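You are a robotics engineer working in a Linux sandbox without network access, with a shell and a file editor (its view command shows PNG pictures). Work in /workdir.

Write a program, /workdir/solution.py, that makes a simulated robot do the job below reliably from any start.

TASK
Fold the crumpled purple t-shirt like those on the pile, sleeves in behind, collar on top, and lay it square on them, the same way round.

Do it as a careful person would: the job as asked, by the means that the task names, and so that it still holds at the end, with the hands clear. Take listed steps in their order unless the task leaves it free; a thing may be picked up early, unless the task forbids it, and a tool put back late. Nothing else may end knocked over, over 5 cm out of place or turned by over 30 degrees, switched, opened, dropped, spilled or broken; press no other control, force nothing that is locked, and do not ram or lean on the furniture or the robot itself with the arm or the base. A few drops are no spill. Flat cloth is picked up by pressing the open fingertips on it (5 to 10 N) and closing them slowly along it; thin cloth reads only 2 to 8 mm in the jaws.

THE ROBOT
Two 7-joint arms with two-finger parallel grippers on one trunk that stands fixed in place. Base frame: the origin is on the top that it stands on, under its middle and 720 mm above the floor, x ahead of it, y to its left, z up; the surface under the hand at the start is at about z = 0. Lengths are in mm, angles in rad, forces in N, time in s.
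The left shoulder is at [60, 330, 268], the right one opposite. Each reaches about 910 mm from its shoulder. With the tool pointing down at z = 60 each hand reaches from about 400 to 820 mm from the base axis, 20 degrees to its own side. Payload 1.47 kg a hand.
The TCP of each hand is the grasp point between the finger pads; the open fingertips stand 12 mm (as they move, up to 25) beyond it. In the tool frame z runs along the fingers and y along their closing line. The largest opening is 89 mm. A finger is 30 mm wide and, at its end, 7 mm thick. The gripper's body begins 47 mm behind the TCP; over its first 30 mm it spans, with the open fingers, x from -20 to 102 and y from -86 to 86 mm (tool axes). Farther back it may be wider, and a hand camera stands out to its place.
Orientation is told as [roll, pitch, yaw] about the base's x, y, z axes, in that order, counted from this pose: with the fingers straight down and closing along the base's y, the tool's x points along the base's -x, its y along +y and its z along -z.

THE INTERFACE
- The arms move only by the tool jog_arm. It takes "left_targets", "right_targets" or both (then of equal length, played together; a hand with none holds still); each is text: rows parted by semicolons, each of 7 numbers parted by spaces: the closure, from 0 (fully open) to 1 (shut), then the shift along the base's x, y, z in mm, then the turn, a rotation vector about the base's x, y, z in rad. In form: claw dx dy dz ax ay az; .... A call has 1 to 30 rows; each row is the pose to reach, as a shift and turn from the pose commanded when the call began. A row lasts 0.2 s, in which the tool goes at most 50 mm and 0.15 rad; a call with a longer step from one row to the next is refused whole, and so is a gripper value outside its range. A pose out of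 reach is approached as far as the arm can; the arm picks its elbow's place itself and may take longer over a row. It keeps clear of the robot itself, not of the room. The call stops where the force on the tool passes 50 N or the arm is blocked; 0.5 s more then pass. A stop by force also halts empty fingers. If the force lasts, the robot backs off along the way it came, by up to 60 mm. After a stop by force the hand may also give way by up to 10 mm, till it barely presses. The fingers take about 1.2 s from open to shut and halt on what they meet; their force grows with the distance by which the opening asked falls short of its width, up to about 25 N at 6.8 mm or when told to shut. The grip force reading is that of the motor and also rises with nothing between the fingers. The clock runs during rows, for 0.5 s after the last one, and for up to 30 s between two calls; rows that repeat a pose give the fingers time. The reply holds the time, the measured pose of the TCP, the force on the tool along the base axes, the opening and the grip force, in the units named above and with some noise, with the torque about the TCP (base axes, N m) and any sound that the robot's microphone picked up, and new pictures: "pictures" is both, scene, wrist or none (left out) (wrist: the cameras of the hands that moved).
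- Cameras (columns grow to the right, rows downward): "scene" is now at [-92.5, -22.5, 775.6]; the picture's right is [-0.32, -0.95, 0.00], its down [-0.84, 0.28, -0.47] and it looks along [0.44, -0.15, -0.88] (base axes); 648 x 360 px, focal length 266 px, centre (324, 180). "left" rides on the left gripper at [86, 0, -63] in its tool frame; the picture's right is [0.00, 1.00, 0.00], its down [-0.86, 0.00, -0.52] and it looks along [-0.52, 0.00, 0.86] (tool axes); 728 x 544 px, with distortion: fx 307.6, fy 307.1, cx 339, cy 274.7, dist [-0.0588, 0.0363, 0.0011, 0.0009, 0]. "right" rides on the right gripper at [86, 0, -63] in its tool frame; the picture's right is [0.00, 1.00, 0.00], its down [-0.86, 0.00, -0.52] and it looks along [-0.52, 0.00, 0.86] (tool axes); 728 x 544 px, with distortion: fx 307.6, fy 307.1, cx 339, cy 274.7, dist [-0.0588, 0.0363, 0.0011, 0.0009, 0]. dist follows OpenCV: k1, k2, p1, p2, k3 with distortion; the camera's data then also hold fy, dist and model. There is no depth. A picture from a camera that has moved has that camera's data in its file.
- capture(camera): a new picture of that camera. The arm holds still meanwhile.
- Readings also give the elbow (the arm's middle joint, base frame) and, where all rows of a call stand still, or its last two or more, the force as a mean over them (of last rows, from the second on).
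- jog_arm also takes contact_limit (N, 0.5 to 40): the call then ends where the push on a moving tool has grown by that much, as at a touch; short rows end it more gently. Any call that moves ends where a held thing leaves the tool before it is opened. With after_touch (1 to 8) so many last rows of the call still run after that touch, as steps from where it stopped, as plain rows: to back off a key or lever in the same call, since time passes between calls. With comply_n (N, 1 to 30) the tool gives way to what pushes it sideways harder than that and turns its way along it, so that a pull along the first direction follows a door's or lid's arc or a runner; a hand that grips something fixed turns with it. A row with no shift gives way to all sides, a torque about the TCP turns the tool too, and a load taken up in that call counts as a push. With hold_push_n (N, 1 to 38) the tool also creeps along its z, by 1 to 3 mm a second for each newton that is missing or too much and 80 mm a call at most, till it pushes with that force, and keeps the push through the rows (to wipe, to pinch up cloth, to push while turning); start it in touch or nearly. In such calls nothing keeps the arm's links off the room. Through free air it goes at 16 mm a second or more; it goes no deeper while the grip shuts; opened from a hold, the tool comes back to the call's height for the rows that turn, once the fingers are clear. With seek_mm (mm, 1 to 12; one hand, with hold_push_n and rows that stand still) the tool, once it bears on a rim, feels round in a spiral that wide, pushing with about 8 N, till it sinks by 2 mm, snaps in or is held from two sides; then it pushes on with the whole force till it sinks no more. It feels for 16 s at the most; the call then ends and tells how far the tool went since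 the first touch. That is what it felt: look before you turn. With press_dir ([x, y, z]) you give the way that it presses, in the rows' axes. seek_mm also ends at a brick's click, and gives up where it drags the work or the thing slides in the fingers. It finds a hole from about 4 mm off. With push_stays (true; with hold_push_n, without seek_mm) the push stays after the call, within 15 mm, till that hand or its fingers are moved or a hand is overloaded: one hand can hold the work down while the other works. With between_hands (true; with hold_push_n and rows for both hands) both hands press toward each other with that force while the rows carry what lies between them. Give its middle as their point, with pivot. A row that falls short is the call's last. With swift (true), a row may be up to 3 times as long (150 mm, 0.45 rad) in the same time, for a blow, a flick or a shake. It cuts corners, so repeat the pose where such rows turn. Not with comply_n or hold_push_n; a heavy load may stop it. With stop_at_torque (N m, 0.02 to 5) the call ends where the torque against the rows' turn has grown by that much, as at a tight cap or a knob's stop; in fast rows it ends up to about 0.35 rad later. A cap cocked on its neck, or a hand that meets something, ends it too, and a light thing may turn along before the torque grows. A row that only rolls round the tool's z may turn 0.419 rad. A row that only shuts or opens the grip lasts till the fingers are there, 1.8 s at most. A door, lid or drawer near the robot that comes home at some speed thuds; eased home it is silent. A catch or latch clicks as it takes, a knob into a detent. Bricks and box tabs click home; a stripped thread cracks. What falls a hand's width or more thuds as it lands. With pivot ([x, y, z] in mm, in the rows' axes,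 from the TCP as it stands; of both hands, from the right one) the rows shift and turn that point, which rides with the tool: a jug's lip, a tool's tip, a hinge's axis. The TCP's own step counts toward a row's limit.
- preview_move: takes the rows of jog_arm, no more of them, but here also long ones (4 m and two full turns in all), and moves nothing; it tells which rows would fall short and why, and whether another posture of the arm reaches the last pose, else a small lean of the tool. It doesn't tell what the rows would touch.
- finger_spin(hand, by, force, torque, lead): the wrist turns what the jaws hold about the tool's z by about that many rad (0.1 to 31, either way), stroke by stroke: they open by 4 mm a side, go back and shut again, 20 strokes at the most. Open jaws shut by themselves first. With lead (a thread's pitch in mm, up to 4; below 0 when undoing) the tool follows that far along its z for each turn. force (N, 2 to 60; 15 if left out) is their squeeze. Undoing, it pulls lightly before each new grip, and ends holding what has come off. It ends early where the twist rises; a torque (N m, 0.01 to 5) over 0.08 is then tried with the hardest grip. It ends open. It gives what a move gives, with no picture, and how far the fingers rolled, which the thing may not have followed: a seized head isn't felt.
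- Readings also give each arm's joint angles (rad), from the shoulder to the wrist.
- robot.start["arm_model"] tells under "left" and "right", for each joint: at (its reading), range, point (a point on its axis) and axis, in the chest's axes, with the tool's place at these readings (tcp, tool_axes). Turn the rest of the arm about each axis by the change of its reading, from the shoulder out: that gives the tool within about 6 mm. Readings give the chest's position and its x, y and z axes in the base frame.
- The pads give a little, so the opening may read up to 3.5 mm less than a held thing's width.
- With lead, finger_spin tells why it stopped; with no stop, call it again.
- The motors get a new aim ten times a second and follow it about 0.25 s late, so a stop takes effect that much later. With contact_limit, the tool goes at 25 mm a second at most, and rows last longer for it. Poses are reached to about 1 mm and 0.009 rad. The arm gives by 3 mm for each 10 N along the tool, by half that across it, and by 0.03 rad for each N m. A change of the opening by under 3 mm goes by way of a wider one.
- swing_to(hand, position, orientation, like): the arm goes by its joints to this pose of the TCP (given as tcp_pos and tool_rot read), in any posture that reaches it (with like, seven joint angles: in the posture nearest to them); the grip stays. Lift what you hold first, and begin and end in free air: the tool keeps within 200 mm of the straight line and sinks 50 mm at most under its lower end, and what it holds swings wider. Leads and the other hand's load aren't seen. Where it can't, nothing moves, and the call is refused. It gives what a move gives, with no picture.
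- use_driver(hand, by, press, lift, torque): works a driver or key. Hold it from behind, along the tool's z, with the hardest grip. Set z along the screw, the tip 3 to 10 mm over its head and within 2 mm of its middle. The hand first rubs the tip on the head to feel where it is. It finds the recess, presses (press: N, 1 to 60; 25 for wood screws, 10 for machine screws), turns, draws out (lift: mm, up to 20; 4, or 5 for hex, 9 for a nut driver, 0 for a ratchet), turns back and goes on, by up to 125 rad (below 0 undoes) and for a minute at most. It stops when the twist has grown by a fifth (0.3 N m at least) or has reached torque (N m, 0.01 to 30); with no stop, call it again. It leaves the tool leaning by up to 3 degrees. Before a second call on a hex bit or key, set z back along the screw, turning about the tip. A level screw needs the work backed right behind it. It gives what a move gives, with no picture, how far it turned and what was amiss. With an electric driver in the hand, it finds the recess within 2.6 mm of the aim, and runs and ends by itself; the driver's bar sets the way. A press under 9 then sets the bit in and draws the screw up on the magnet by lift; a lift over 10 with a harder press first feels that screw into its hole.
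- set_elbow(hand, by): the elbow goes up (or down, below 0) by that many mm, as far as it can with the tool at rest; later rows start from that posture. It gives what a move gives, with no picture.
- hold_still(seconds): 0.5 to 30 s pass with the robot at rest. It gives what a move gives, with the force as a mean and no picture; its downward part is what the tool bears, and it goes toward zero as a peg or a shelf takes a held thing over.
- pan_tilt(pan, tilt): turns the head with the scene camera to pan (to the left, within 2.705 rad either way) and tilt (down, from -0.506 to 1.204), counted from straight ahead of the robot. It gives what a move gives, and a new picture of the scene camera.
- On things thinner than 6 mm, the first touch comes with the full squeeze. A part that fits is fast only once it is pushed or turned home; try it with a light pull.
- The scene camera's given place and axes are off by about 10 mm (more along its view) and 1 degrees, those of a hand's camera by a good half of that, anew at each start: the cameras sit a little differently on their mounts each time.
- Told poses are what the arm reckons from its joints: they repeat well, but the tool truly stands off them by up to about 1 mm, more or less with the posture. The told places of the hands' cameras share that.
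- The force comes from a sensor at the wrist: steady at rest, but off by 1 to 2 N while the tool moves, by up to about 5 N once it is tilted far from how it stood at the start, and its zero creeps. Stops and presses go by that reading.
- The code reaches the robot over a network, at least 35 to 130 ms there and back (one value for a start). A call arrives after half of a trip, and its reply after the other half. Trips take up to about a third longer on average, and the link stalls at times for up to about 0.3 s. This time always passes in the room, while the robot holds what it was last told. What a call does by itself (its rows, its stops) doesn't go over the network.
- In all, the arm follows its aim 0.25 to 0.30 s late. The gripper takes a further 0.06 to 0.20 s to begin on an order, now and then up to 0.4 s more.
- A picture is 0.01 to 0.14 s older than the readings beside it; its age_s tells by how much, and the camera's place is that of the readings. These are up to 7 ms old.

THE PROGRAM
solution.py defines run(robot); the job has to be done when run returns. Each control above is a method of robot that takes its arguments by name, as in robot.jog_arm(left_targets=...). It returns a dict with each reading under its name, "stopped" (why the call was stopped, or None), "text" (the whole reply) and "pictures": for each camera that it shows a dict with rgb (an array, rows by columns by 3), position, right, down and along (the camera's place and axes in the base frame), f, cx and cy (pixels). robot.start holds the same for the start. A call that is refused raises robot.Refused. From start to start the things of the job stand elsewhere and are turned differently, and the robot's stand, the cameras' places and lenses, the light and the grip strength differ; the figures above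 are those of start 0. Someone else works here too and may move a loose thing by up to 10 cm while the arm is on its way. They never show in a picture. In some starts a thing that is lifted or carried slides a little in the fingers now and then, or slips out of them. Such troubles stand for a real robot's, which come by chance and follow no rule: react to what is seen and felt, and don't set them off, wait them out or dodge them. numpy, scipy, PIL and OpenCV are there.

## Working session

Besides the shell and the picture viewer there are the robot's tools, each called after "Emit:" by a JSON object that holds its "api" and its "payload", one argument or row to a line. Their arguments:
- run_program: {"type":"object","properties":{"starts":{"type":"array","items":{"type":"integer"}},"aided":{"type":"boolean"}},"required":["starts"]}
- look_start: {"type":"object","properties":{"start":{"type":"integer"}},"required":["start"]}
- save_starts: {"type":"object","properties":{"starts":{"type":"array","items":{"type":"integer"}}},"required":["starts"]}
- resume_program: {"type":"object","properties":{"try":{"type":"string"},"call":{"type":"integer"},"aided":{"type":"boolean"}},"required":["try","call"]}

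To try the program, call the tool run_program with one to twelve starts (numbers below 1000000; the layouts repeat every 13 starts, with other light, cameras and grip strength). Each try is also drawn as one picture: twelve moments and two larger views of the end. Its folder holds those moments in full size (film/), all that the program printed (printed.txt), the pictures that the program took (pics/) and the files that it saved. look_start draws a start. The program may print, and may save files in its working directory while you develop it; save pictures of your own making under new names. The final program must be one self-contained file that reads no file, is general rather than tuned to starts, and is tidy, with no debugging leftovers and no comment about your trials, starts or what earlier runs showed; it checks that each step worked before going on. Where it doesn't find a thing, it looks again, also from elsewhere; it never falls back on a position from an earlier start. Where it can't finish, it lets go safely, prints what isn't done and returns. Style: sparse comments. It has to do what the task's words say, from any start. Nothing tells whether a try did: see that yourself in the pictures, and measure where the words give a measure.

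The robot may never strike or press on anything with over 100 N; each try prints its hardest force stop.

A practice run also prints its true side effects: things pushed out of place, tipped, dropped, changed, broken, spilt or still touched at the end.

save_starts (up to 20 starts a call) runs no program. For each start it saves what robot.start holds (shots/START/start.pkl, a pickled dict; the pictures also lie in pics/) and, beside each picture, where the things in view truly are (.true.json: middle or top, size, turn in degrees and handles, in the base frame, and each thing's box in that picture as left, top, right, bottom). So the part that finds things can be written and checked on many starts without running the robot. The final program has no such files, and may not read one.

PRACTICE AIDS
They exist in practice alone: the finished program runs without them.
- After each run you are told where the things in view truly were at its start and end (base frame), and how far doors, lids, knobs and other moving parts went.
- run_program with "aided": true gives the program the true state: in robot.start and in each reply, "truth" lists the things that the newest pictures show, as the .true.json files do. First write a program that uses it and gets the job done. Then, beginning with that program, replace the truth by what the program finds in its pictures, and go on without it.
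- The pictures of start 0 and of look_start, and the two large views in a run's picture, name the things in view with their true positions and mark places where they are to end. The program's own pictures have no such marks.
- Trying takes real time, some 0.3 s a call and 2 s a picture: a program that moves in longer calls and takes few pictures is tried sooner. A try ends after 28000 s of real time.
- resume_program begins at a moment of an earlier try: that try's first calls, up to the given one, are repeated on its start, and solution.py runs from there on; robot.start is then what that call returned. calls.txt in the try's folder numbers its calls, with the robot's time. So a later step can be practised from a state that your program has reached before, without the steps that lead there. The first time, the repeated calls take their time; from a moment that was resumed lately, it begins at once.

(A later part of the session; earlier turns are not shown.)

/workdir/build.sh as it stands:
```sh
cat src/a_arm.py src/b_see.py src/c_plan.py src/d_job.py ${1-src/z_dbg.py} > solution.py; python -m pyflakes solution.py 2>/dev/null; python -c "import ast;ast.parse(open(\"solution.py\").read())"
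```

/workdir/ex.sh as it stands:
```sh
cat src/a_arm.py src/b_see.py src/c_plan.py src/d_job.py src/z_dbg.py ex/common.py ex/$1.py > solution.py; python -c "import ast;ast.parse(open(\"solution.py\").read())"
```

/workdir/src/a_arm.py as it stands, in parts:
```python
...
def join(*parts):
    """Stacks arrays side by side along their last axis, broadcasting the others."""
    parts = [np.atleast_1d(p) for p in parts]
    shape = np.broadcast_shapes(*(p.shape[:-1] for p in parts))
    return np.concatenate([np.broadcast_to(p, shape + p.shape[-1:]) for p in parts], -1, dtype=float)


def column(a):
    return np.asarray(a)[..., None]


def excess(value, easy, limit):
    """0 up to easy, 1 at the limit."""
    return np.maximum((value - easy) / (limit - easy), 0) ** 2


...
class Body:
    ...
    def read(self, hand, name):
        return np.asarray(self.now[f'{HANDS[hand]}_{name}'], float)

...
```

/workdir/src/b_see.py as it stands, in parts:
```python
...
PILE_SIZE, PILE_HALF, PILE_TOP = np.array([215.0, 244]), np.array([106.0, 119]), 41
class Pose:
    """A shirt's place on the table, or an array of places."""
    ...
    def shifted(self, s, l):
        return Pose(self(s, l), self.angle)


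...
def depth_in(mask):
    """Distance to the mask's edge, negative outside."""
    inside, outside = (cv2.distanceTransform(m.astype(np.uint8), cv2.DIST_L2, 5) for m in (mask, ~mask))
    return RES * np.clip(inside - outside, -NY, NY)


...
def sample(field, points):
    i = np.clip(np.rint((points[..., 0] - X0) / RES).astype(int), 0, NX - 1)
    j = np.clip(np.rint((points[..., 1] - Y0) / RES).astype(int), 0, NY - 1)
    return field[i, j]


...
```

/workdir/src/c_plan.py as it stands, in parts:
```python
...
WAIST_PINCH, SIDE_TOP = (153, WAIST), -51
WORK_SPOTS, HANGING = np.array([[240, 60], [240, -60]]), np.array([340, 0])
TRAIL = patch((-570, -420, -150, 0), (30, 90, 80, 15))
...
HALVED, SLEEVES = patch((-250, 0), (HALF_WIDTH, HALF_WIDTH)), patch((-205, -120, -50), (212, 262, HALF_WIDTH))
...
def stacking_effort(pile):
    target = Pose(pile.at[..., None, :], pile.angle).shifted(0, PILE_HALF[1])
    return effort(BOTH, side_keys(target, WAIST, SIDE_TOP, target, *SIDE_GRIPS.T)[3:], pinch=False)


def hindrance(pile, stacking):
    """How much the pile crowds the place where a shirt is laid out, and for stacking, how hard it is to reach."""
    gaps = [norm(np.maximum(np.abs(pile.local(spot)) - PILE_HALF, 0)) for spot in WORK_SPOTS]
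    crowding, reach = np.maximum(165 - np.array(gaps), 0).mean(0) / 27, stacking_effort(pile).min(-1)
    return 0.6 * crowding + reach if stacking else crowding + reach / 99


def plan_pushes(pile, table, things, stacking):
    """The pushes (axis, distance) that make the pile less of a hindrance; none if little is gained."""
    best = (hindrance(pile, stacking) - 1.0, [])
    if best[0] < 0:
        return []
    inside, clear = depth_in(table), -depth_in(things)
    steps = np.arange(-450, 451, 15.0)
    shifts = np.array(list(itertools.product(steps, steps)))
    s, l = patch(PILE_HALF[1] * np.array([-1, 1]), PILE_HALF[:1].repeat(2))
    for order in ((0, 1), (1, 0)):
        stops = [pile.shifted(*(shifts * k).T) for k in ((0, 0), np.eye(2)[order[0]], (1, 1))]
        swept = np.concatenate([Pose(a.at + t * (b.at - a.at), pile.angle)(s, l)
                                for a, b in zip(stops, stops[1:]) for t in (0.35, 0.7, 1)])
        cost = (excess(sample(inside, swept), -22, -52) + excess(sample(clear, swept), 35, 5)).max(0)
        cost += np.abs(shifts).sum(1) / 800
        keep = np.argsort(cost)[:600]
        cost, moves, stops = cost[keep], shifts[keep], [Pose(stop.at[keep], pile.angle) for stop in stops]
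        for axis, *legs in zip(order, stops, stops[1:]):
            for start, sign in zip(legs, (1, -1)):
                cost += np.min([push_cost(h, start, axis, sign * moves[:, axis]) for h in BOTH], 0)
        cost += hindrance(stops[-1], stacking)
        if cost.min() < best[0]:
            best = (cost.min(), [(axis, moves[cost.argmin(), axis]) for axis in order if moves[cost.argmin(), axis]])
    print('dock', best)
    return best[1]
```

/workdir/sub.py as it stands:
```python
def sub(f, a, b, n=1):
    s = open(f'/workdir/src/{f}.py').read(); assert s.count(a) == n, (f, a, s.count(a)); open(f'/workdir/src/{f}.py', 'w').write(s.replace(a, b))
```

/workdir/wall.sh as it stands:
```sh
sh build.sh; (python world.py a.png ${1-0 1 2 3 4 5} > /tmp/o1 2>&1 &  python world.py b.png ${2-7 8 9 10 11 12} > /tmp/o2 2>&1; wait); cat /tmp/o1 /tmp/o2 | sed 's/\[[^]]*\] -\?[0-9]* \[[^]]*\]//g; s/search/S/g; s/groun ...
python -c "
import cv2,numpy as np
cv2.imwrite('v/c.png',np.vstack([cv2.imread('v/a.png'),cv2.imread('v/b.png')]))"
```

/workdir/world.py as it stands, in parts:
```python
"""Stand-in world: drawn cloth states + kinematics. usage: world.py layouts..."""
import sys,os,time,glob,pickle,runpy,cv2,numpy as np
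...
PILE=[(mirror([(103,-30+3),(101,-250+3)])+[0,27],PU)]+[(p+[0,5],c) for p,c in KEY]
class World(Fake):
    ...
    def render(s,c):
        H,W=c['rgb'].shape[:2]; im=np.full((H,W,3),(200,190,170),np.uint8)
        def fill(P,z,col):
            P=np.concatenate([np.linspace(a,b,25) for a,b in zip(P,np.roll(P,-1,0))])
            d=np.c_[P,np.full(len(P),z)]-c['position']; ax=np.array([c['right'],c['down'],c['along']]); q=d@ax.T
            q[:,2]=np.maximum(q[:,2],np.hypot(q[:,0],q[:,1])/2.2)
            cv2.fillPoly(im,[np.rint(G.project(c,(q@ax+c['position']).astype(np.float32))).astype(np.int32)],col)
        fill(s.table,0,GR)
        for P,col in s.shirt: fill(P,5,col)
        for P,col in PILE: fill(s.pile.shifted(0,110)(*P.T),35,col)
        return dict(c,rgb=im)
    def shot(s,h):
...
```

View /workdir/v/c.png

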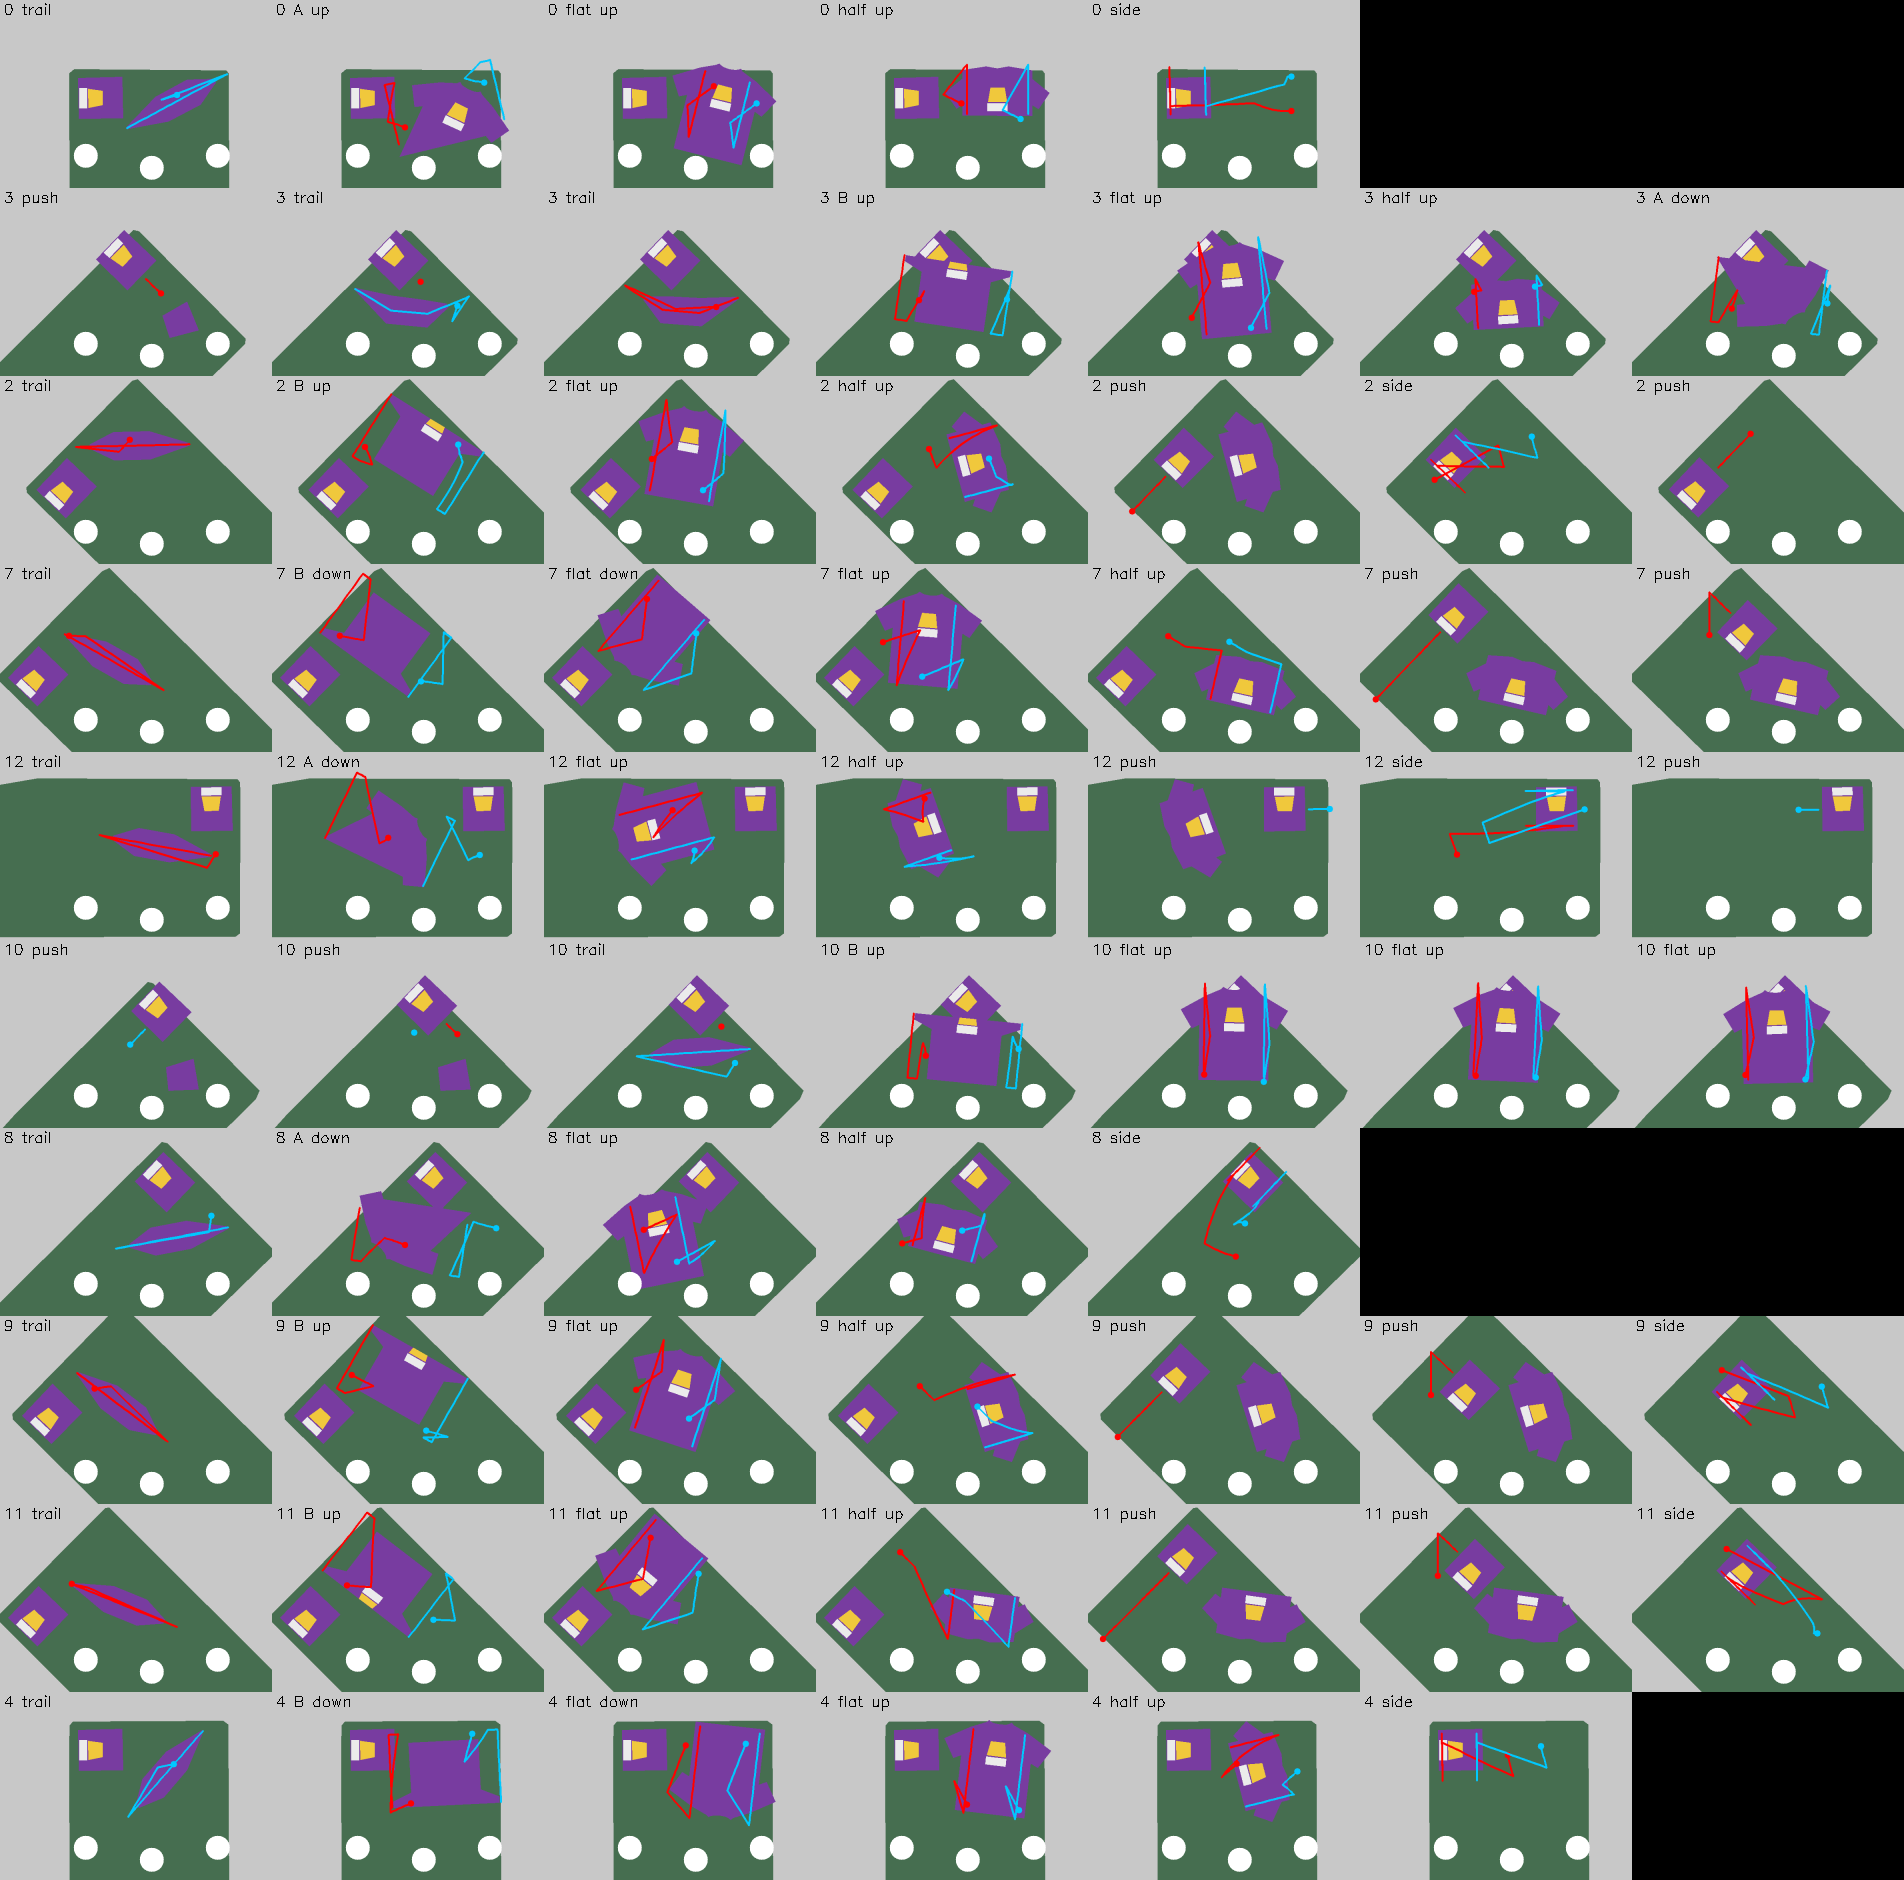

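```bash
cd /workdir; python - <<'E'
from sub import sub
sub('c_plan','excess(sample(inside, swept), -22, -52)','excess(sample(inside, swept), -28, -58)')
sub('c_plan','.mean(0) / 27,','.mean(0) / 22,')
sub('c_plan','0.6 * crowding + reach','0.5 * crowding + reach')
s=open('world.py').read()
a="        for P,col in s.shirt: fill(P,5,col)\n"; b="        for P,col in PILE: fill(s.pile.shifted(0,110)(*P.T),35,col)\n"
s=s.replace(a+b,b+a); open('world.py','w').write(s)
E
R=2 sh wall.sh "3 3/2 3/4 0" "10 10/2 10/1 6" | sed 's/dock (([0-9.]*), \[\]) |//g; s/| why[^|]*//g'
```

```text
3 0 [430.  72.] real 7 sim 256 dock ((1.9703155), [(0, (-60.0)), (1, (-60.0))]) | make_room | S 0.92 g 0.01  | S 0.82 g 0.18  | trail | S 2.98 g 0.03  | spread | S 3.47 g 1.17  | fold_half | side -60.35248844936804 [21.16 12.56 19.85 10.38  9.88 11.72 11.75 11.6  23.96 11.3  24.63 12.43  9.32 11.1    | fold_sides 
3 2 [385.  39.] real 14 sim 286 dock ((3.986286), [(1, (-90.0))]) | make_room | S 16.47 g 0.20  | S 8.54 g 0.21  | S 5.17 g 0.06  | S 1.77 g 0.18  | S 13.36 g 0.17  | S 2.77 g 0.17  | trail | S 0.97 g 0.16  | S 1.08 g 0.16  | trail | S 3.17 g 0.03  | spread |  S 9.07 g 2.39  | S 4.84 g 0.01  | flatten |  S 8.57 g 2.52  | fold_half |  side -51.0 [19.44 11.14 19.86 10.91  9.74 11.96  7.04 11.72 21.99 11.14 22.1  10.91  9.41 11.44  3.17 11.22] | fold_sides 
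3 4 [515.   1.] real 10 sim 252 dock ((0.3640975), [(1, (-75.0))]) | make_room | S 0.18 g 0.02  | S 0.47 g 0.15  | trail | S 2.19 g 0.06  | spread | S 2.90 g 0.02  | flatten | S 2.17 g 0.11  | fold_half | side -51.0 [23.17 13.7  24.04 12.37  9.88  9.87 11.72  9.11 24.31 11.97 25.34 13.67  9.32 11.73  1.49 11.42] | fold_sides 
0 0 [349. 256.] real 15 sim 219  S 0.63 g 0.08  | S 0.32 g 0.11  | trail |  S 2.17 g 0.34  | spread |  S 1.44 g 0.03  | flatten |   S 1.34 g 0.49  | fold_half |   side -51.0 [17.94 19.04 26.08 25.23  9.83  9.83  2.86  0.63 25.09 23.73 36.88 24.86  9.66  9.74  2.75  2.82] | fold_sides 
10 0 [428.   2.] real 8 sim 282 dock ((2.4175148), [(0, (-75.0)), (1, (-60.0))]) | make_room | S 1.94 g 0.03  | S 0.86 g 0.03  | trail | S 2.73 g 0.01  | spread | S 2.79 g 0.01  | flatten | S 2.88 g 0.44  | fold_half | side -51.0 [21.56 11.19 21.5  10.48 11.09 10.   13.42 10.87 22.63 12.53 22.74 11.88  9.31 11.48  1.33 11.13] | fold_sides 
10 2 [385. -34.] real 16 sim 293 dock ((3.4482274), [(0, (-90.0))]) | make_room | S 7.10 g 0.07  | S 2.37 g 0.08  | S 22.98 g 0.12  | S 10.85 g 0.10  | S 15.33 g 0.10  | S 3.36 g 0.12  | trail | S 3.17 g 0.04  | spread | S 4.30 g 0.01  | flatten |  S 6.05 g 3.21  | fold_half | S 4.49 g 0.03  | spread | S 2.96 g 0.02  | flatten |  S 5.94 g 2.38  | fold_half | Not done: the shirt is not folded
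10 1 [434. -89.] real 13 sim 302 dock ((1.750494), [(1, (-75.0))]) | make_room | S 0.84 g 0.16  | S 1.19 g 0.19  | trail | S 0.82 g 0.15  | S 0.69 g 0.16  | trail | S 3.05 g 0.04  | spread | S 4.45 g 0.02  | flatten | S 6.17 g 2.87  | fold_half | S 3.14 g 0.04  | spread | S 2.60 g 0.03  | flatten | Not done: the shirt is not folded
6 0 [349. 256.] real 14 sim 218  S 0.63 g 0.08  | S 0.31 g 0.11  | trail |  S 2.15 g 0.35  | spread |  S 2.39 g 0.04  | flatten |   S 1.24 g 0.52  | fold_half |   side -51.0 [18.09 19.17 26.32 25.42  9.83  9.82  2.86  0.63 25.1  23.67 36.82 24.81  9.66  9.73  2.7   2.82] | fold_sides 
```

View /workdir/v/c.png

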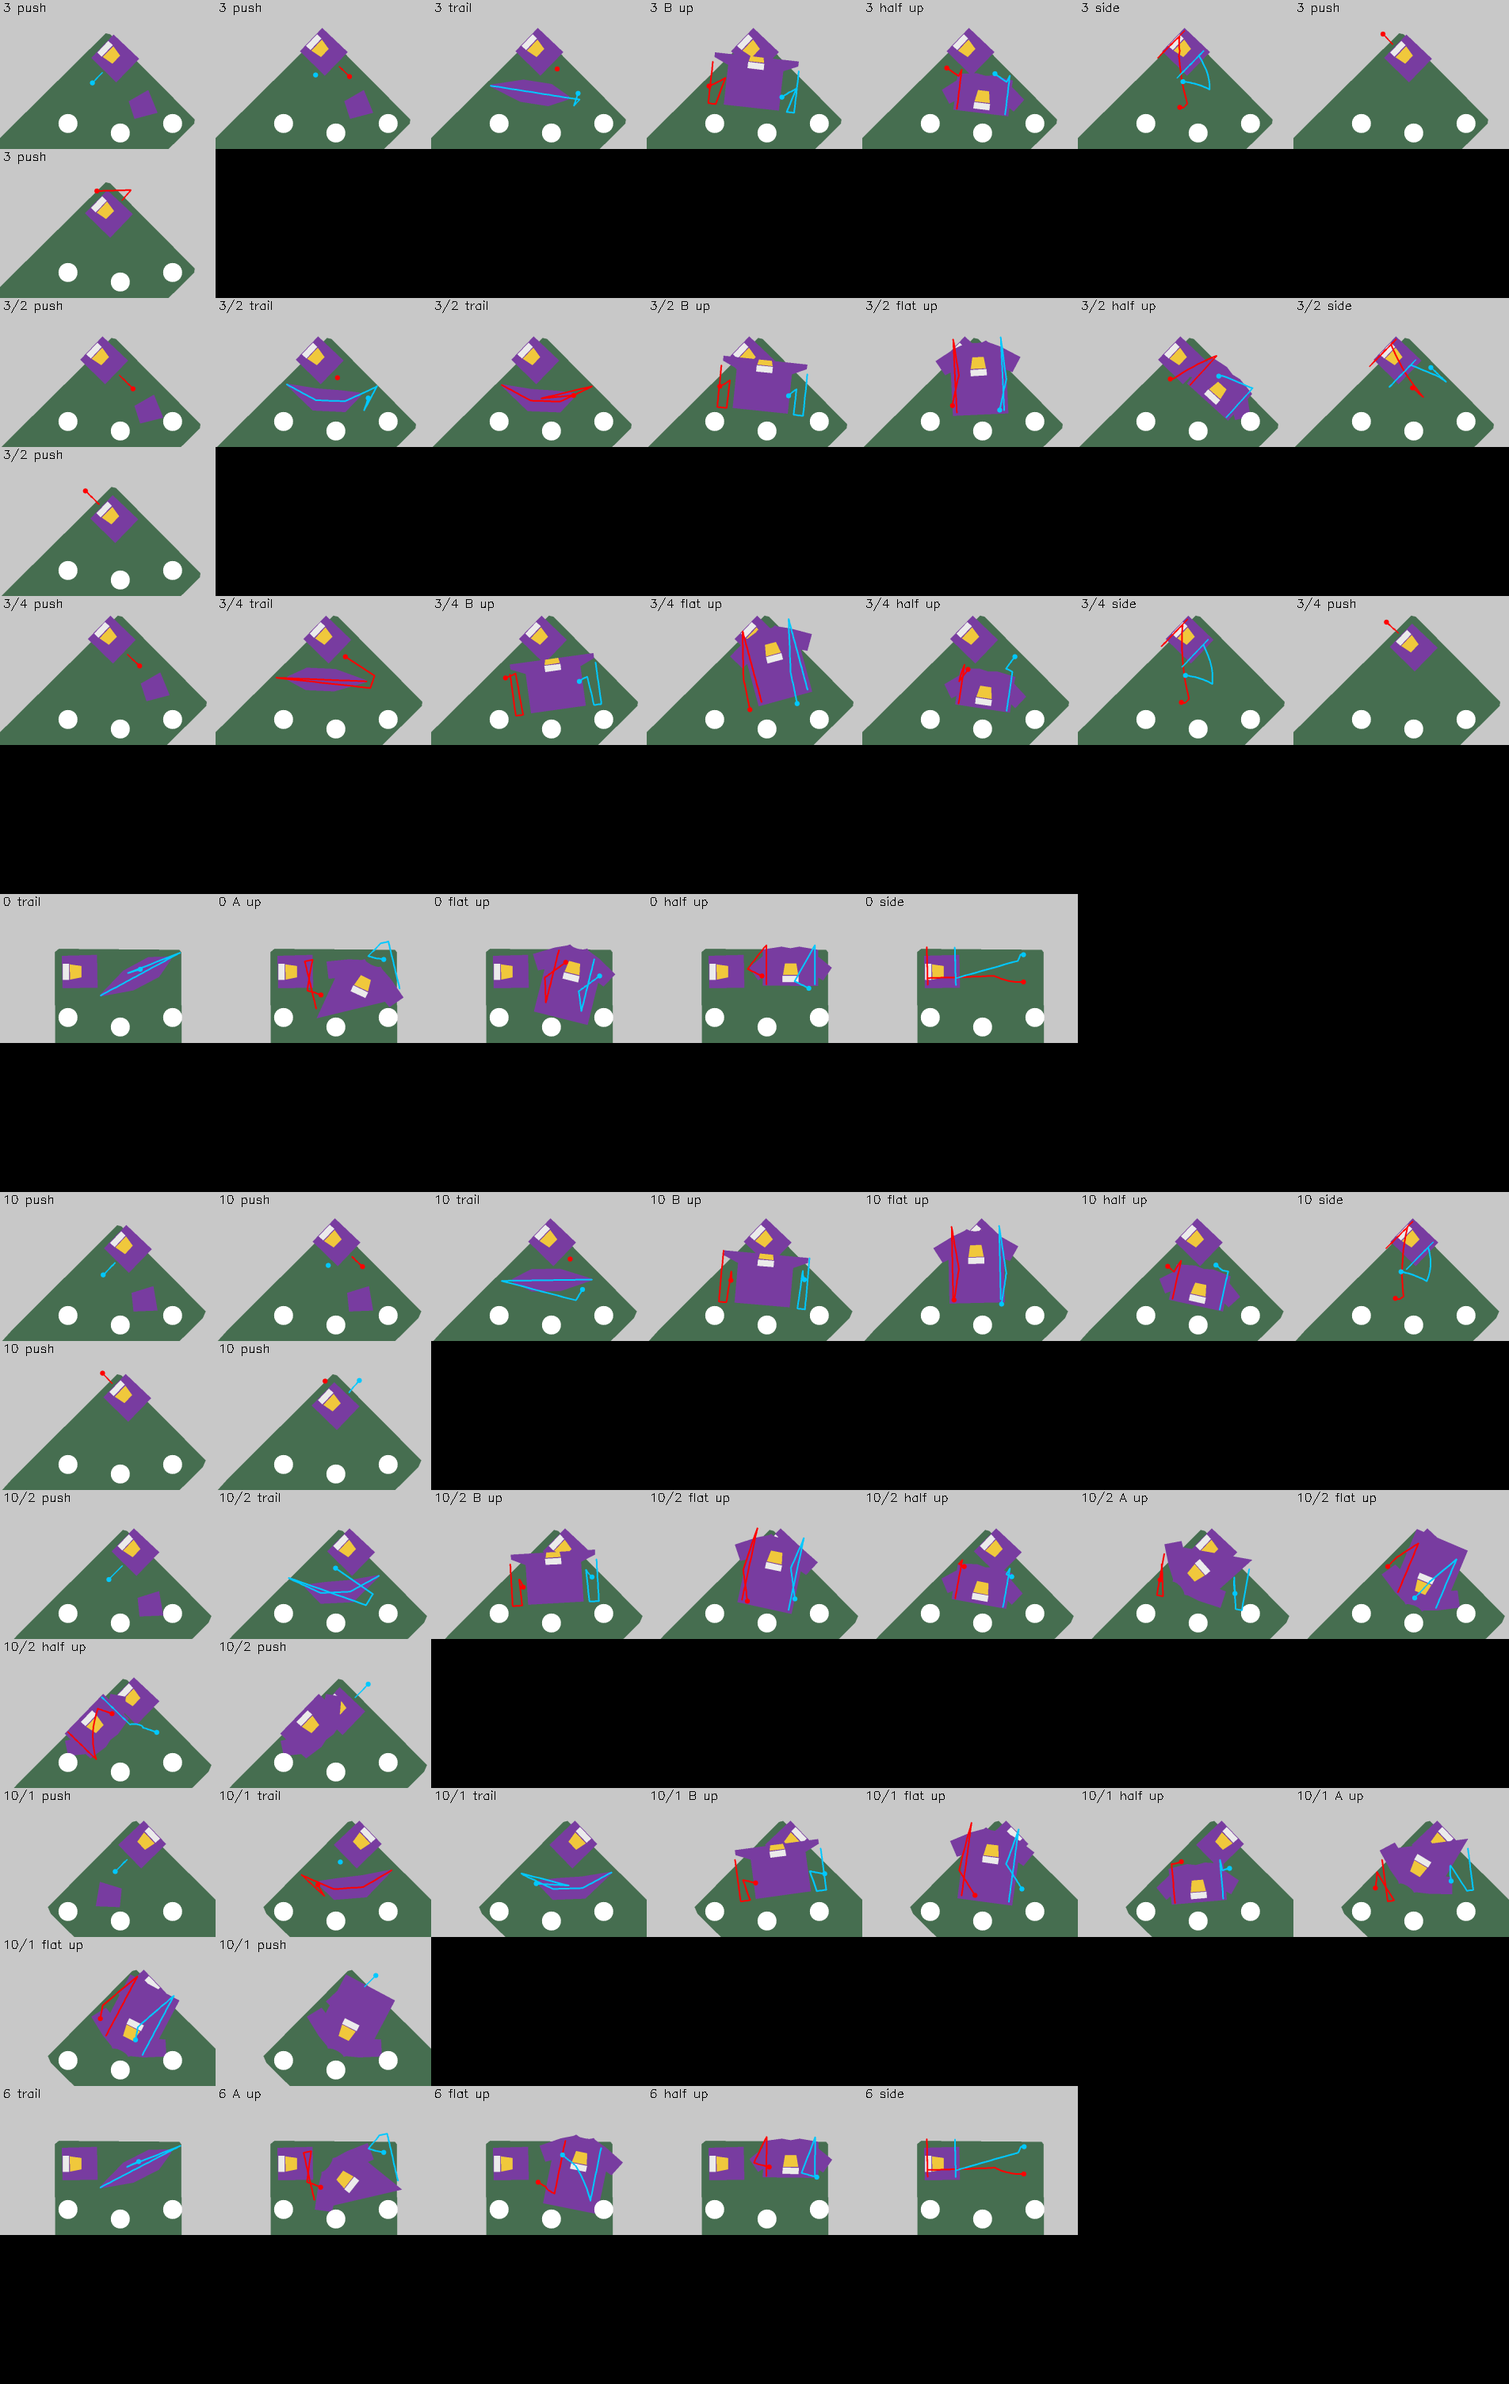

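```bash
cd /workdir; python - <<'E'
from sub import sub
s=open('src/c_plan.py').read()
a=s.index('def hindrance'); b=s.index('def plan_pushes')
s=s[:a]+'''def hindrance(pile, inside, stacking):
    """How little room the pile leaves for a halved shirt before the robot, and for stacking, how hard it is to reach."""
    lanes = np.arange(-150, 151, 30)
    spots = Pose(join(350, column(lanes)), 0)(*HALVED)
    offsets = spots[..., None, :] - pile.at
    gaps = np.maximum(np.abs(offsets @ pile.s) - PILE_HALF[0], np.abs(offsets @ pile.l) - PILE_HALF[1]).min(0)
    crowding = (excess(gaps, 45, 0) + column(excess(sample(inside, spots), 10, -35).max(0) + np.abs(lanes) / 300)).min(0)
    reach = stacking_effort(pile).min(-1)
    return 0.5 * crowding + reach if stacking else crowding + reach / 99


'''+s[b:]
open('src/c_plan.py','w').write(s)
sub('c_plan','''    best = (hindrance(pile, stacking) - 1.0, [])
    if best[0] < 0:
        return []
    inside, clear = depth_in(table), -depth_in(things)
''','''    inside, clear = depth_in(table), -depth_in(things)
    best = (hindrance(pile, inside, stacking).item() - 1, [])
    if best[0] < 0:
        return []
''')
sub('c_plan','hindrance(stops[-1], stacking)','hindrance(stops[-1], inside, stacking)')
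sub('c_plan','WORK_SPOTS, HANGING = np.array([[240, 60], [240, -60]]), np.array([340, 0])','HANGING = np.array([340, 0])')
E
R=1 sh wall.sh "3 3/2 3/4 0 7 9 8" "10 10/2 10/1 3/1 11 2 12" | sed 's/dock (([0-9.]*), \[\]) |//g; s/| why[^|]*//g; s/side -[^|]*|//'
```

```text
3 0 [428.  71.] real 9 sim 259 dock ((1.122518), [(0, (-75.0)), (1, (-30.0))]) | make_room | S 1.03 g 0.18  | S 0.66 g 0.18  | trail | S 2.99 g 0.02  | spread | S 4.04 g 1.19  | fold_half |  fold_sides 
3 2 [387.  36.] real 12 sim 255 dock ((2.3324716), [(0, (-60.0)), (1, (-60.0))]) | make_room | S 16.47 g 0.20  | S 8.59 g 0.21  | S 5.09 g 0.18  | S 1.79 g 0.19  | S 13.47 g 0.17  | S 2.76 g 0.17  | trail | S 3.11 g 0.03  | spread | dock (0.22446664186022924, []) | S 6.26 g 2.82  | fold_half | dock (0.21875561216035222, []) |  fold_sides 
3 4 [513.  -0.] real 7 sim 169 S 1.73 g 0.05  | S 0.82 g 0.04  | trail | S 2.70 g 0.03  | spread | S 3.10 g 0.84  | fold_half |  fold_sides 
0 0 [349. 256.] real 8 sim 219 S 0.63 g 0.08  | S 0.32 g 0.11  | trail | S 2.17 g 0.34  | spread | S 1.44 g 0.03  | flatten | S 1.34 g 0.49  | fold_half |  fold_sides 
7 0 [283. 563.] real 12 sim 314 S 0.07 g 0.01  | trail | S 0.31 g 0.05  | spread | S 2.04 g 0.03  | flatten | S 0.11 g 0.01  | S 0.50 g 0.00  | flatten | dock ((2.3263054), [(1, (360.0)), (0, (150.0))]) | S 2.40 g 1.28  | fold_half | dock ((2.5466425), [(1, (300.0)), (0, (135.0))]) |  fold_sides 
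9 0 [354. 492.] real 9 sim 274 S 0.11 g 0.04  | S 0.56 g 0.00  | trail | S 0.34 g 0.03  | spread | S 0.56 g 0.05  | flatten | dock ((2.0770876), [(1, (255.0)), (0, (165.0))]) | S 0.67 g 0.13  | fold_half | dock ((2.0667958), [(1, (255.0)), (0, (150.0))]) |  fold_sides 
8 0 [569. -66.] real 7 sim 213 S 0.36 g 0.04  | S 0.25 g 0.03  | trail | S 2.29 g 0.08  | spread | S 2.61 g 0.05  | flatten | S 1.36 g 0.16  | fold_half |  fold_sides 
10 0 [428.   1.] real 10 sim 282 dock ((1.0591141), [(0, (-75.0)), (1, (-45.0))]) | make_room | S 2.06 g 0.03  | S 0.94 g 0.03  | trail | S 2.73 g 0.01  | spread | S 2.63 g 0.01  | flatten | S 3.19 g 0.76  | fold_half |  fold_sides 
10 2 [385. -32.] real 10 sim 252 dock ((2.4510627), [(1, (-75.0)), (0, (-60.0))]) | make_room | S 6.97 g 0.04  | S 2.22 g 0.04  | S 22.84 g 0.08  | S 10.69 g 0.07  | S 14.99 g 0.09  | S 3.19 g 0.09  | trail | S 2.99 g 0.01  | spread | S 4.77 g 1.95  | fold_half |  fold_sides 
10 1 [434. -84.] real 10 sim 291 dock ((1.0432612), [(0, (45.0)), (1, (-60.0))]) | make_room | S 0.85 g 0.16  | S 0.94 g 0.02  | trail | S 0.82 g 0.15  | S 0.55 g 0.06  | trail | S 3.03 g 0.03  | spread | S 4.25 g 1.79  | fold_half |  fold_sides 
3 1 [394. -57.] real 10 sim 286 dock ((1.99702), [(0, (75.0)), (1, (-45.0))]) | make_room | S 1.42 g 0.18  | S 3.37 g 0.03  | trail | S 1.16 g 0.07  | S 0.85 g 0.07  | trail | S 3.05 g 0.03  | spread | S 5.65 g 2.58  | fold_half | dock (0.022218939561415185, []) |  fold_sides 
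11 0 [283. 565.] real 10 sim 279 S 0.12 g 0.00  | S 9.17 g 0.02  | trail | S 0.60 g 0.06  | spread | S 0.27 g 0.03  | flatten | dock ((2.3327842), [(1, (360.0)), (0, (150.0))]) | S 4.26 g 1.14  | fold_half | dock ((2.5432203), [(1, (300.0)), (0, (135.0))]) |  fold_sides 
2 0 [281. 424.] real 8 sim 240 S 0.17 g 0.10  | S 0.22 g 0.00  | trail | S 0.35 g 0.02  | spread | S 0.61 g 0.03  | flatten | dock ((2.2797353), [(1, (210.0))]) | S 0.97 g 0.02  | fold_half | dock ((2.11534), [(1, (210.0))]) |  fold_sides 
12 0 [ 555. -295.] real 9 sim 247 S 3.92 g 0.04  | S 1.72 g 0.04  | S 0.25 g 0.01  | S 0.54 g 0.00  | trail | S 0.83 g 0.08  | spread | S 0.62 g 0.04  | flatten | dock ((0.7748815), [(0, (75.0))]) | S 0.64 g 0.02  | fold_half | dock ((0.7822933), [(0, (75.0))]) |  fold_sides 
```

View /workdir/v/c.png

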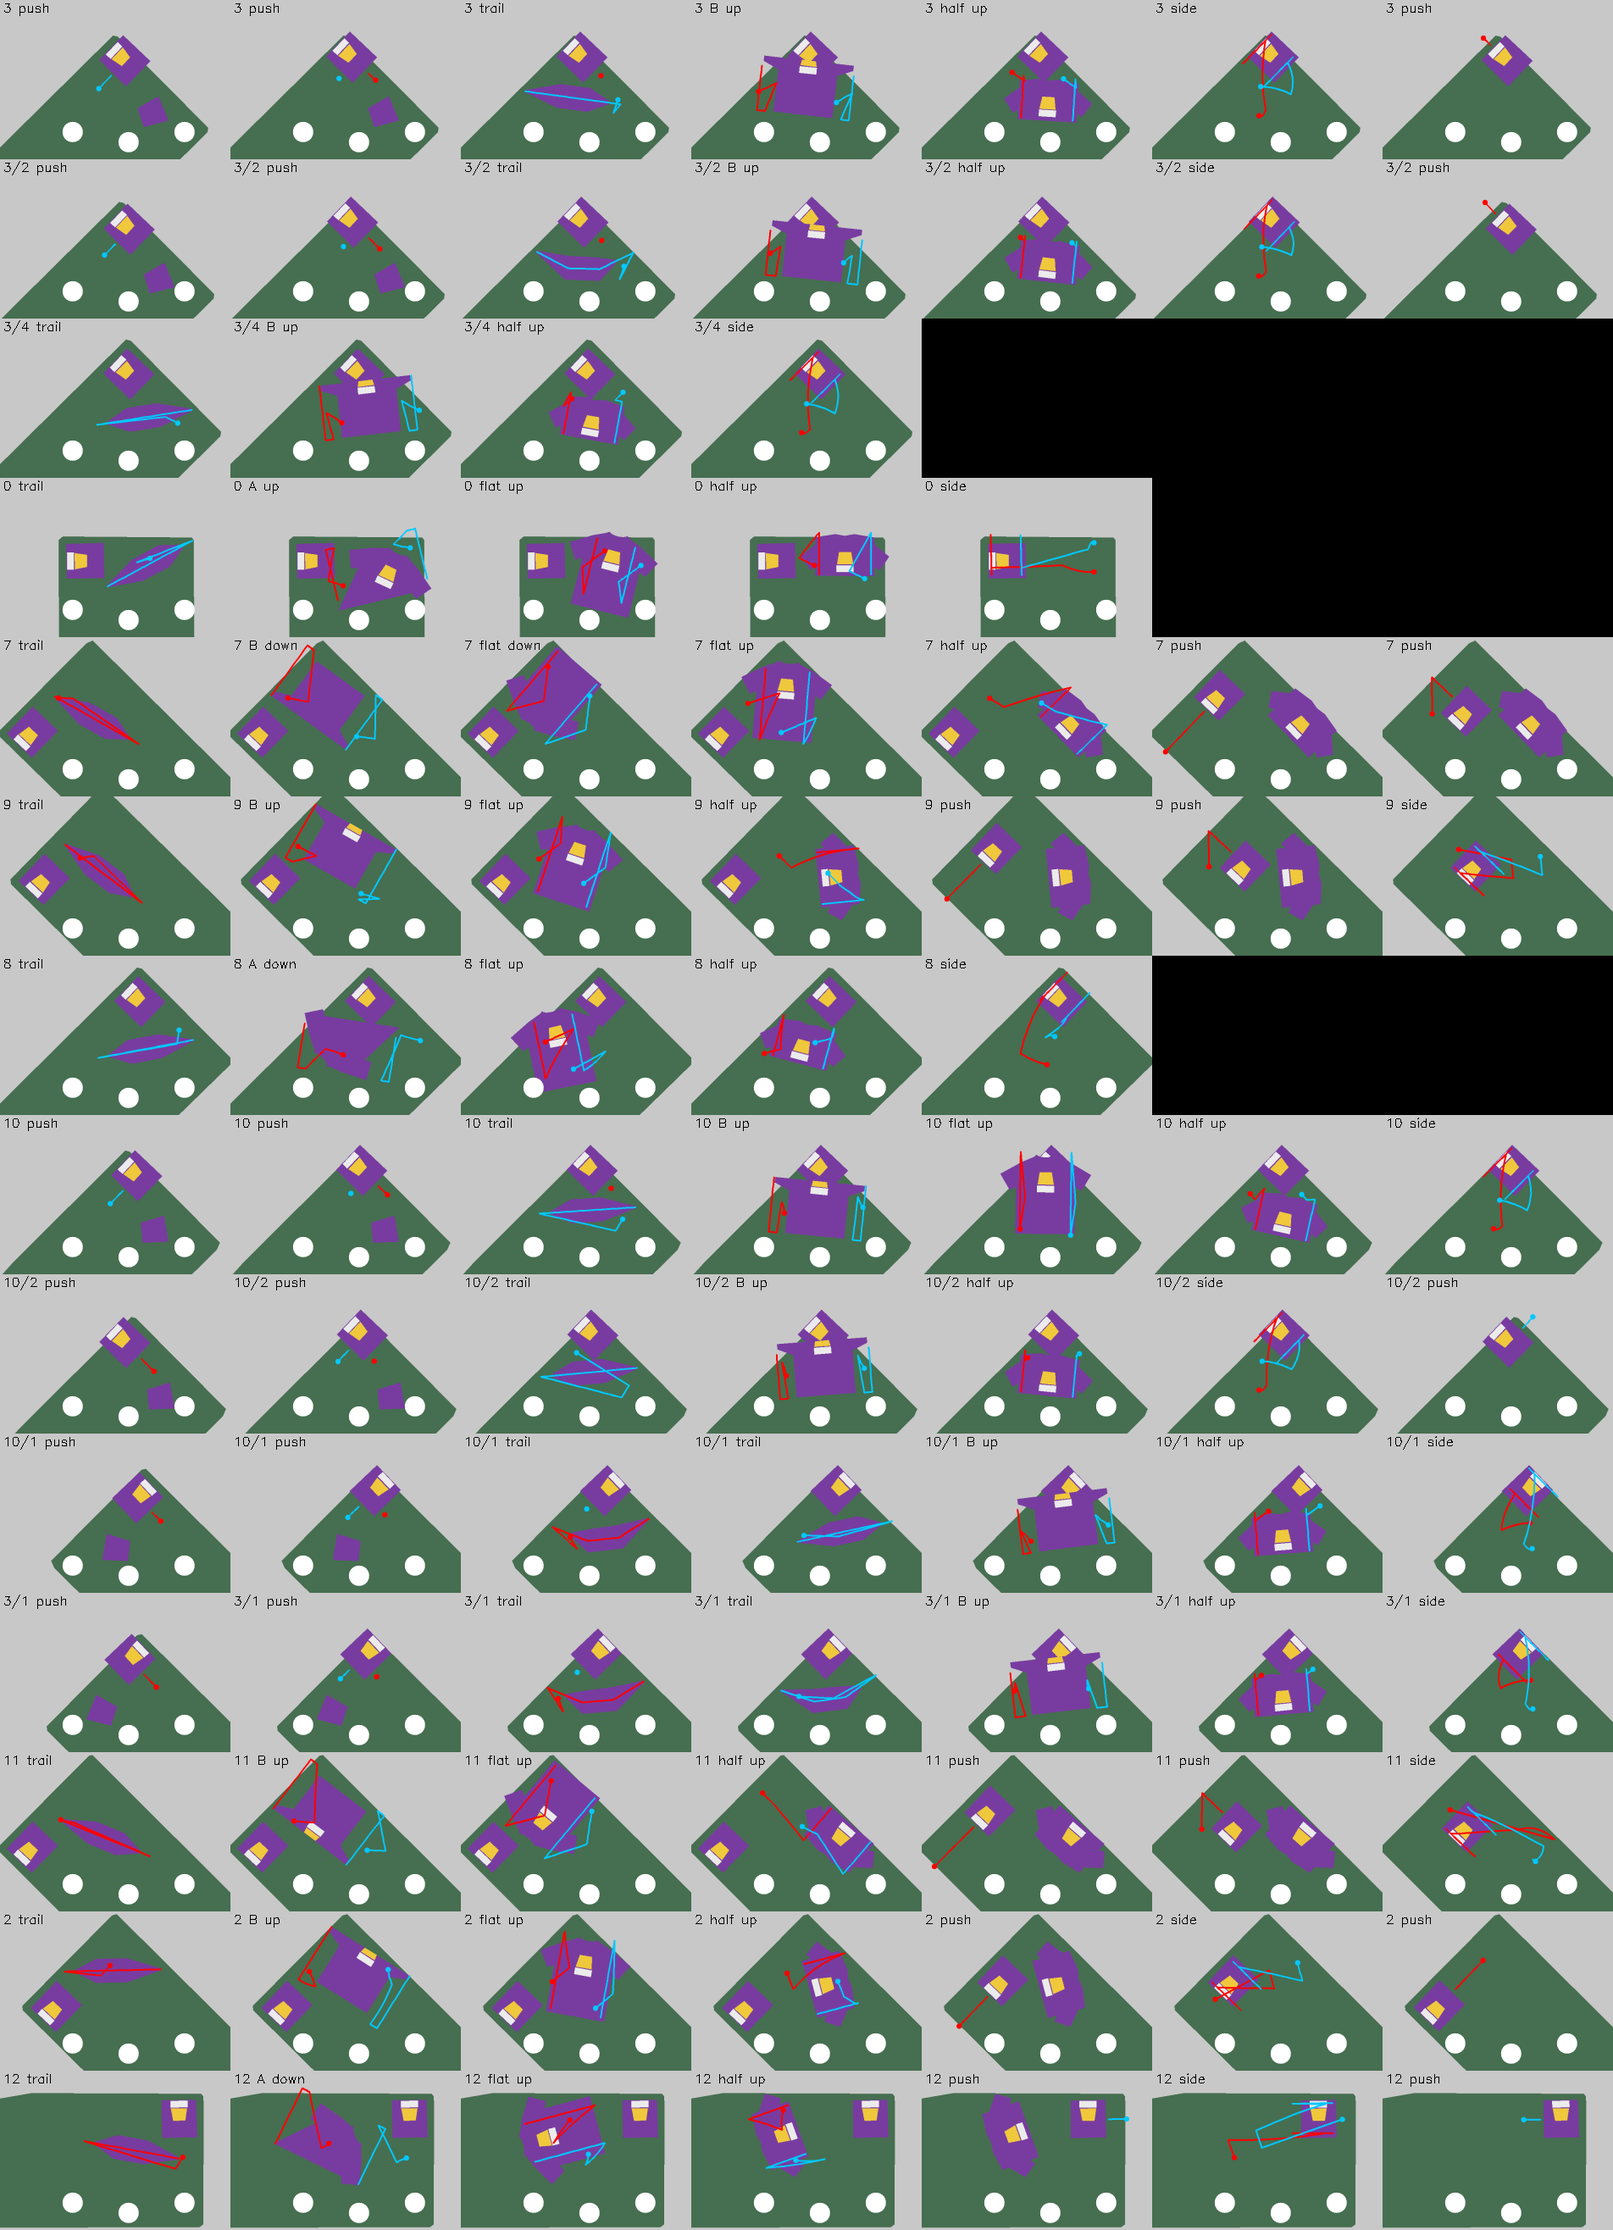

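```bash
cd /workdir; python - <<'E'
from sub import sub
sub('c_plan','Pose(join(350, column(lanes)), 0)','Pose(join(385, column(lanes)), 0)')
E
R=1 sh wall.sh "3 3/2 3/4 0 7 9 8" "10 10/2 10/1 3/1 11 2 6" | sed 's/dock (([0-9.]*), \[\]) |//g; s/| why[^|]*//g; s/side -[^|]*|//; s/S [0-9.]* g [0-9.]*  | \(S [0-9.]* g [0-9.]*  | \)*trail/trail/g'
```

```text
3 0 [430.  73.] real 9 sim 280 dock ((2.1298378), [(0, (-45.0)), (1, (-75.0))]) | make_room | trail | S 2.99 g 0.01  | spread | S 3.75 g 0.02  | flatten | S 3.73 g 0.89  | fold_half |  fold_sides 
3 2 [387.  36.] real 11 sim 255 dock ((4.0726705), [(0, (-60.0)), (1, (-60.0))]) | make_room | trail | S 3.11 g 0.03  | spread | dock (1.0683756982693522, []) | S 6.26 g 2.82  | fold_half | dock (1.0666427475476574, []) |  fold_sides 
3 4 [515.   2.] real 8 sim 250 dock ((0.47587535), [(1, (-60.0))]) | make_room | trail | S 2.34 g 0.04  | spread | S 2.83 g 0.02  | flatten | S 2.31 g 0.22  | fold_half |  fold_sides 
0 0 [349. 256.] real 7 sim 219 trail | S 2.17 g 0.34  | spread | S 1.44 g 0.03  | flatten | S 1.34 g 0.49  | fold_half |  fold_sides 
7 0 [283. 564.] real 10 sim 318 trail | S 0.31 g 0.05  | spread | S 2.04 g 0.03  | flatten | S 0.11 g 0.01  | S 0.50 g 0.00  | flatten | dock ((2.5839286), [(1, (420.0)), (0, (120.0))]) | S 1.80 g 0.48  | fold_half | dock ((2.6115592), [(1, (435.0)), (0, (120.0))]) |  fold_sides 
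9 0 [354. 492.] real 9 sim 274 trail | S 0.34 g 0.03  | spread | S 0.56 g 0.05  | flatten | dock ((2.1270876), [(1, (255.0)), (0, (165.0))]) | S 0.67 g 0.13  | fold_half | dock ((2.1310053), [(1, (255.0)), (0, (150.0))]) |  fold_sides 
8 0 [569. -66.] real 7 sim 213 trail | S 2.29 g 0.08  | spread | S 2.61 g 0.05  | flatten | S 1.36 g 0.16  | fold_half |  fold_sides 
10 0 [428.   1.] real 9 sim 282 dock ((1.976288), [(0, (-75.0)), (1, (-45.0))]) | make_room | trail | S 2.73 g 0.01  | spread | S 2.63 g 0.01  | flatten | S 3.19 g 0.76  | fold_half |  fold_sides 
10 2 [385. -32.] real 11 sim 252 dock ((3.9673789), [(1, (-75.0)), (0, (-60.0))]) | make_room | trail | S 2.99 g 0.01  | spread | dock (0.6879206315244035, []) | S 4.77 g 1.95  | fold_half | dock (0.691338670877637, []) |  fold_sides 
10 1 [434. -84.] real 9 sim 291 dock ((2.2074876), [(0, (45.0)), (1, (-60.0))]) | make_room | trail | trail | S 3.03 g 0.03  | spread | dock (0.09385112882060898, []) | S 4.25 g 1.79  | fold_half | dock (0.07082338147844425, []) |  fold_sides 
3 1 [395. -59.] real 8 sim 257 dock ((3.5755901), [(0, (60.0)), (1, (-75.0))]) | make_room | trail | S 3.04 g 0.01  | spread | dock (0.49169070172397955, []) | S 5.98 g 3.04  | fold_half | dock (0.4850390820470918, []) |  fold_sides 
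11 0 [283. 565.] real 9 sim 279 trail | S 0.60 g 0.06  | spread | S 0.27 g 0.03  | flatten | dock ((2.5730526), [(1, (420.0)), (0, (105.0))]) | S 2.07 g 0.48  | fold_half | dock ((2.7200954), [(1, (405.0)), (0, (90.0))]) |  fold_sides 
2 0 [281. 424.] real 8 sim 240 trail | S 0.35 g 0.02  | spread | S 0.61 g 0.03  | flatten | dock ((2.3297353), [(1, (210.0))]) | S 0.97 g 0.02  | fold_half | dock ((2.16534), [(1, (210.0))]) |  fold_sides 
6 0 [349. 256.] real 7 sim 218 trail | S 2.15 g 0.35  | spread | S 2.39 g 0.04  | flatten | S 1.24 g 0.52  | fold_half |  fold_sides 
```

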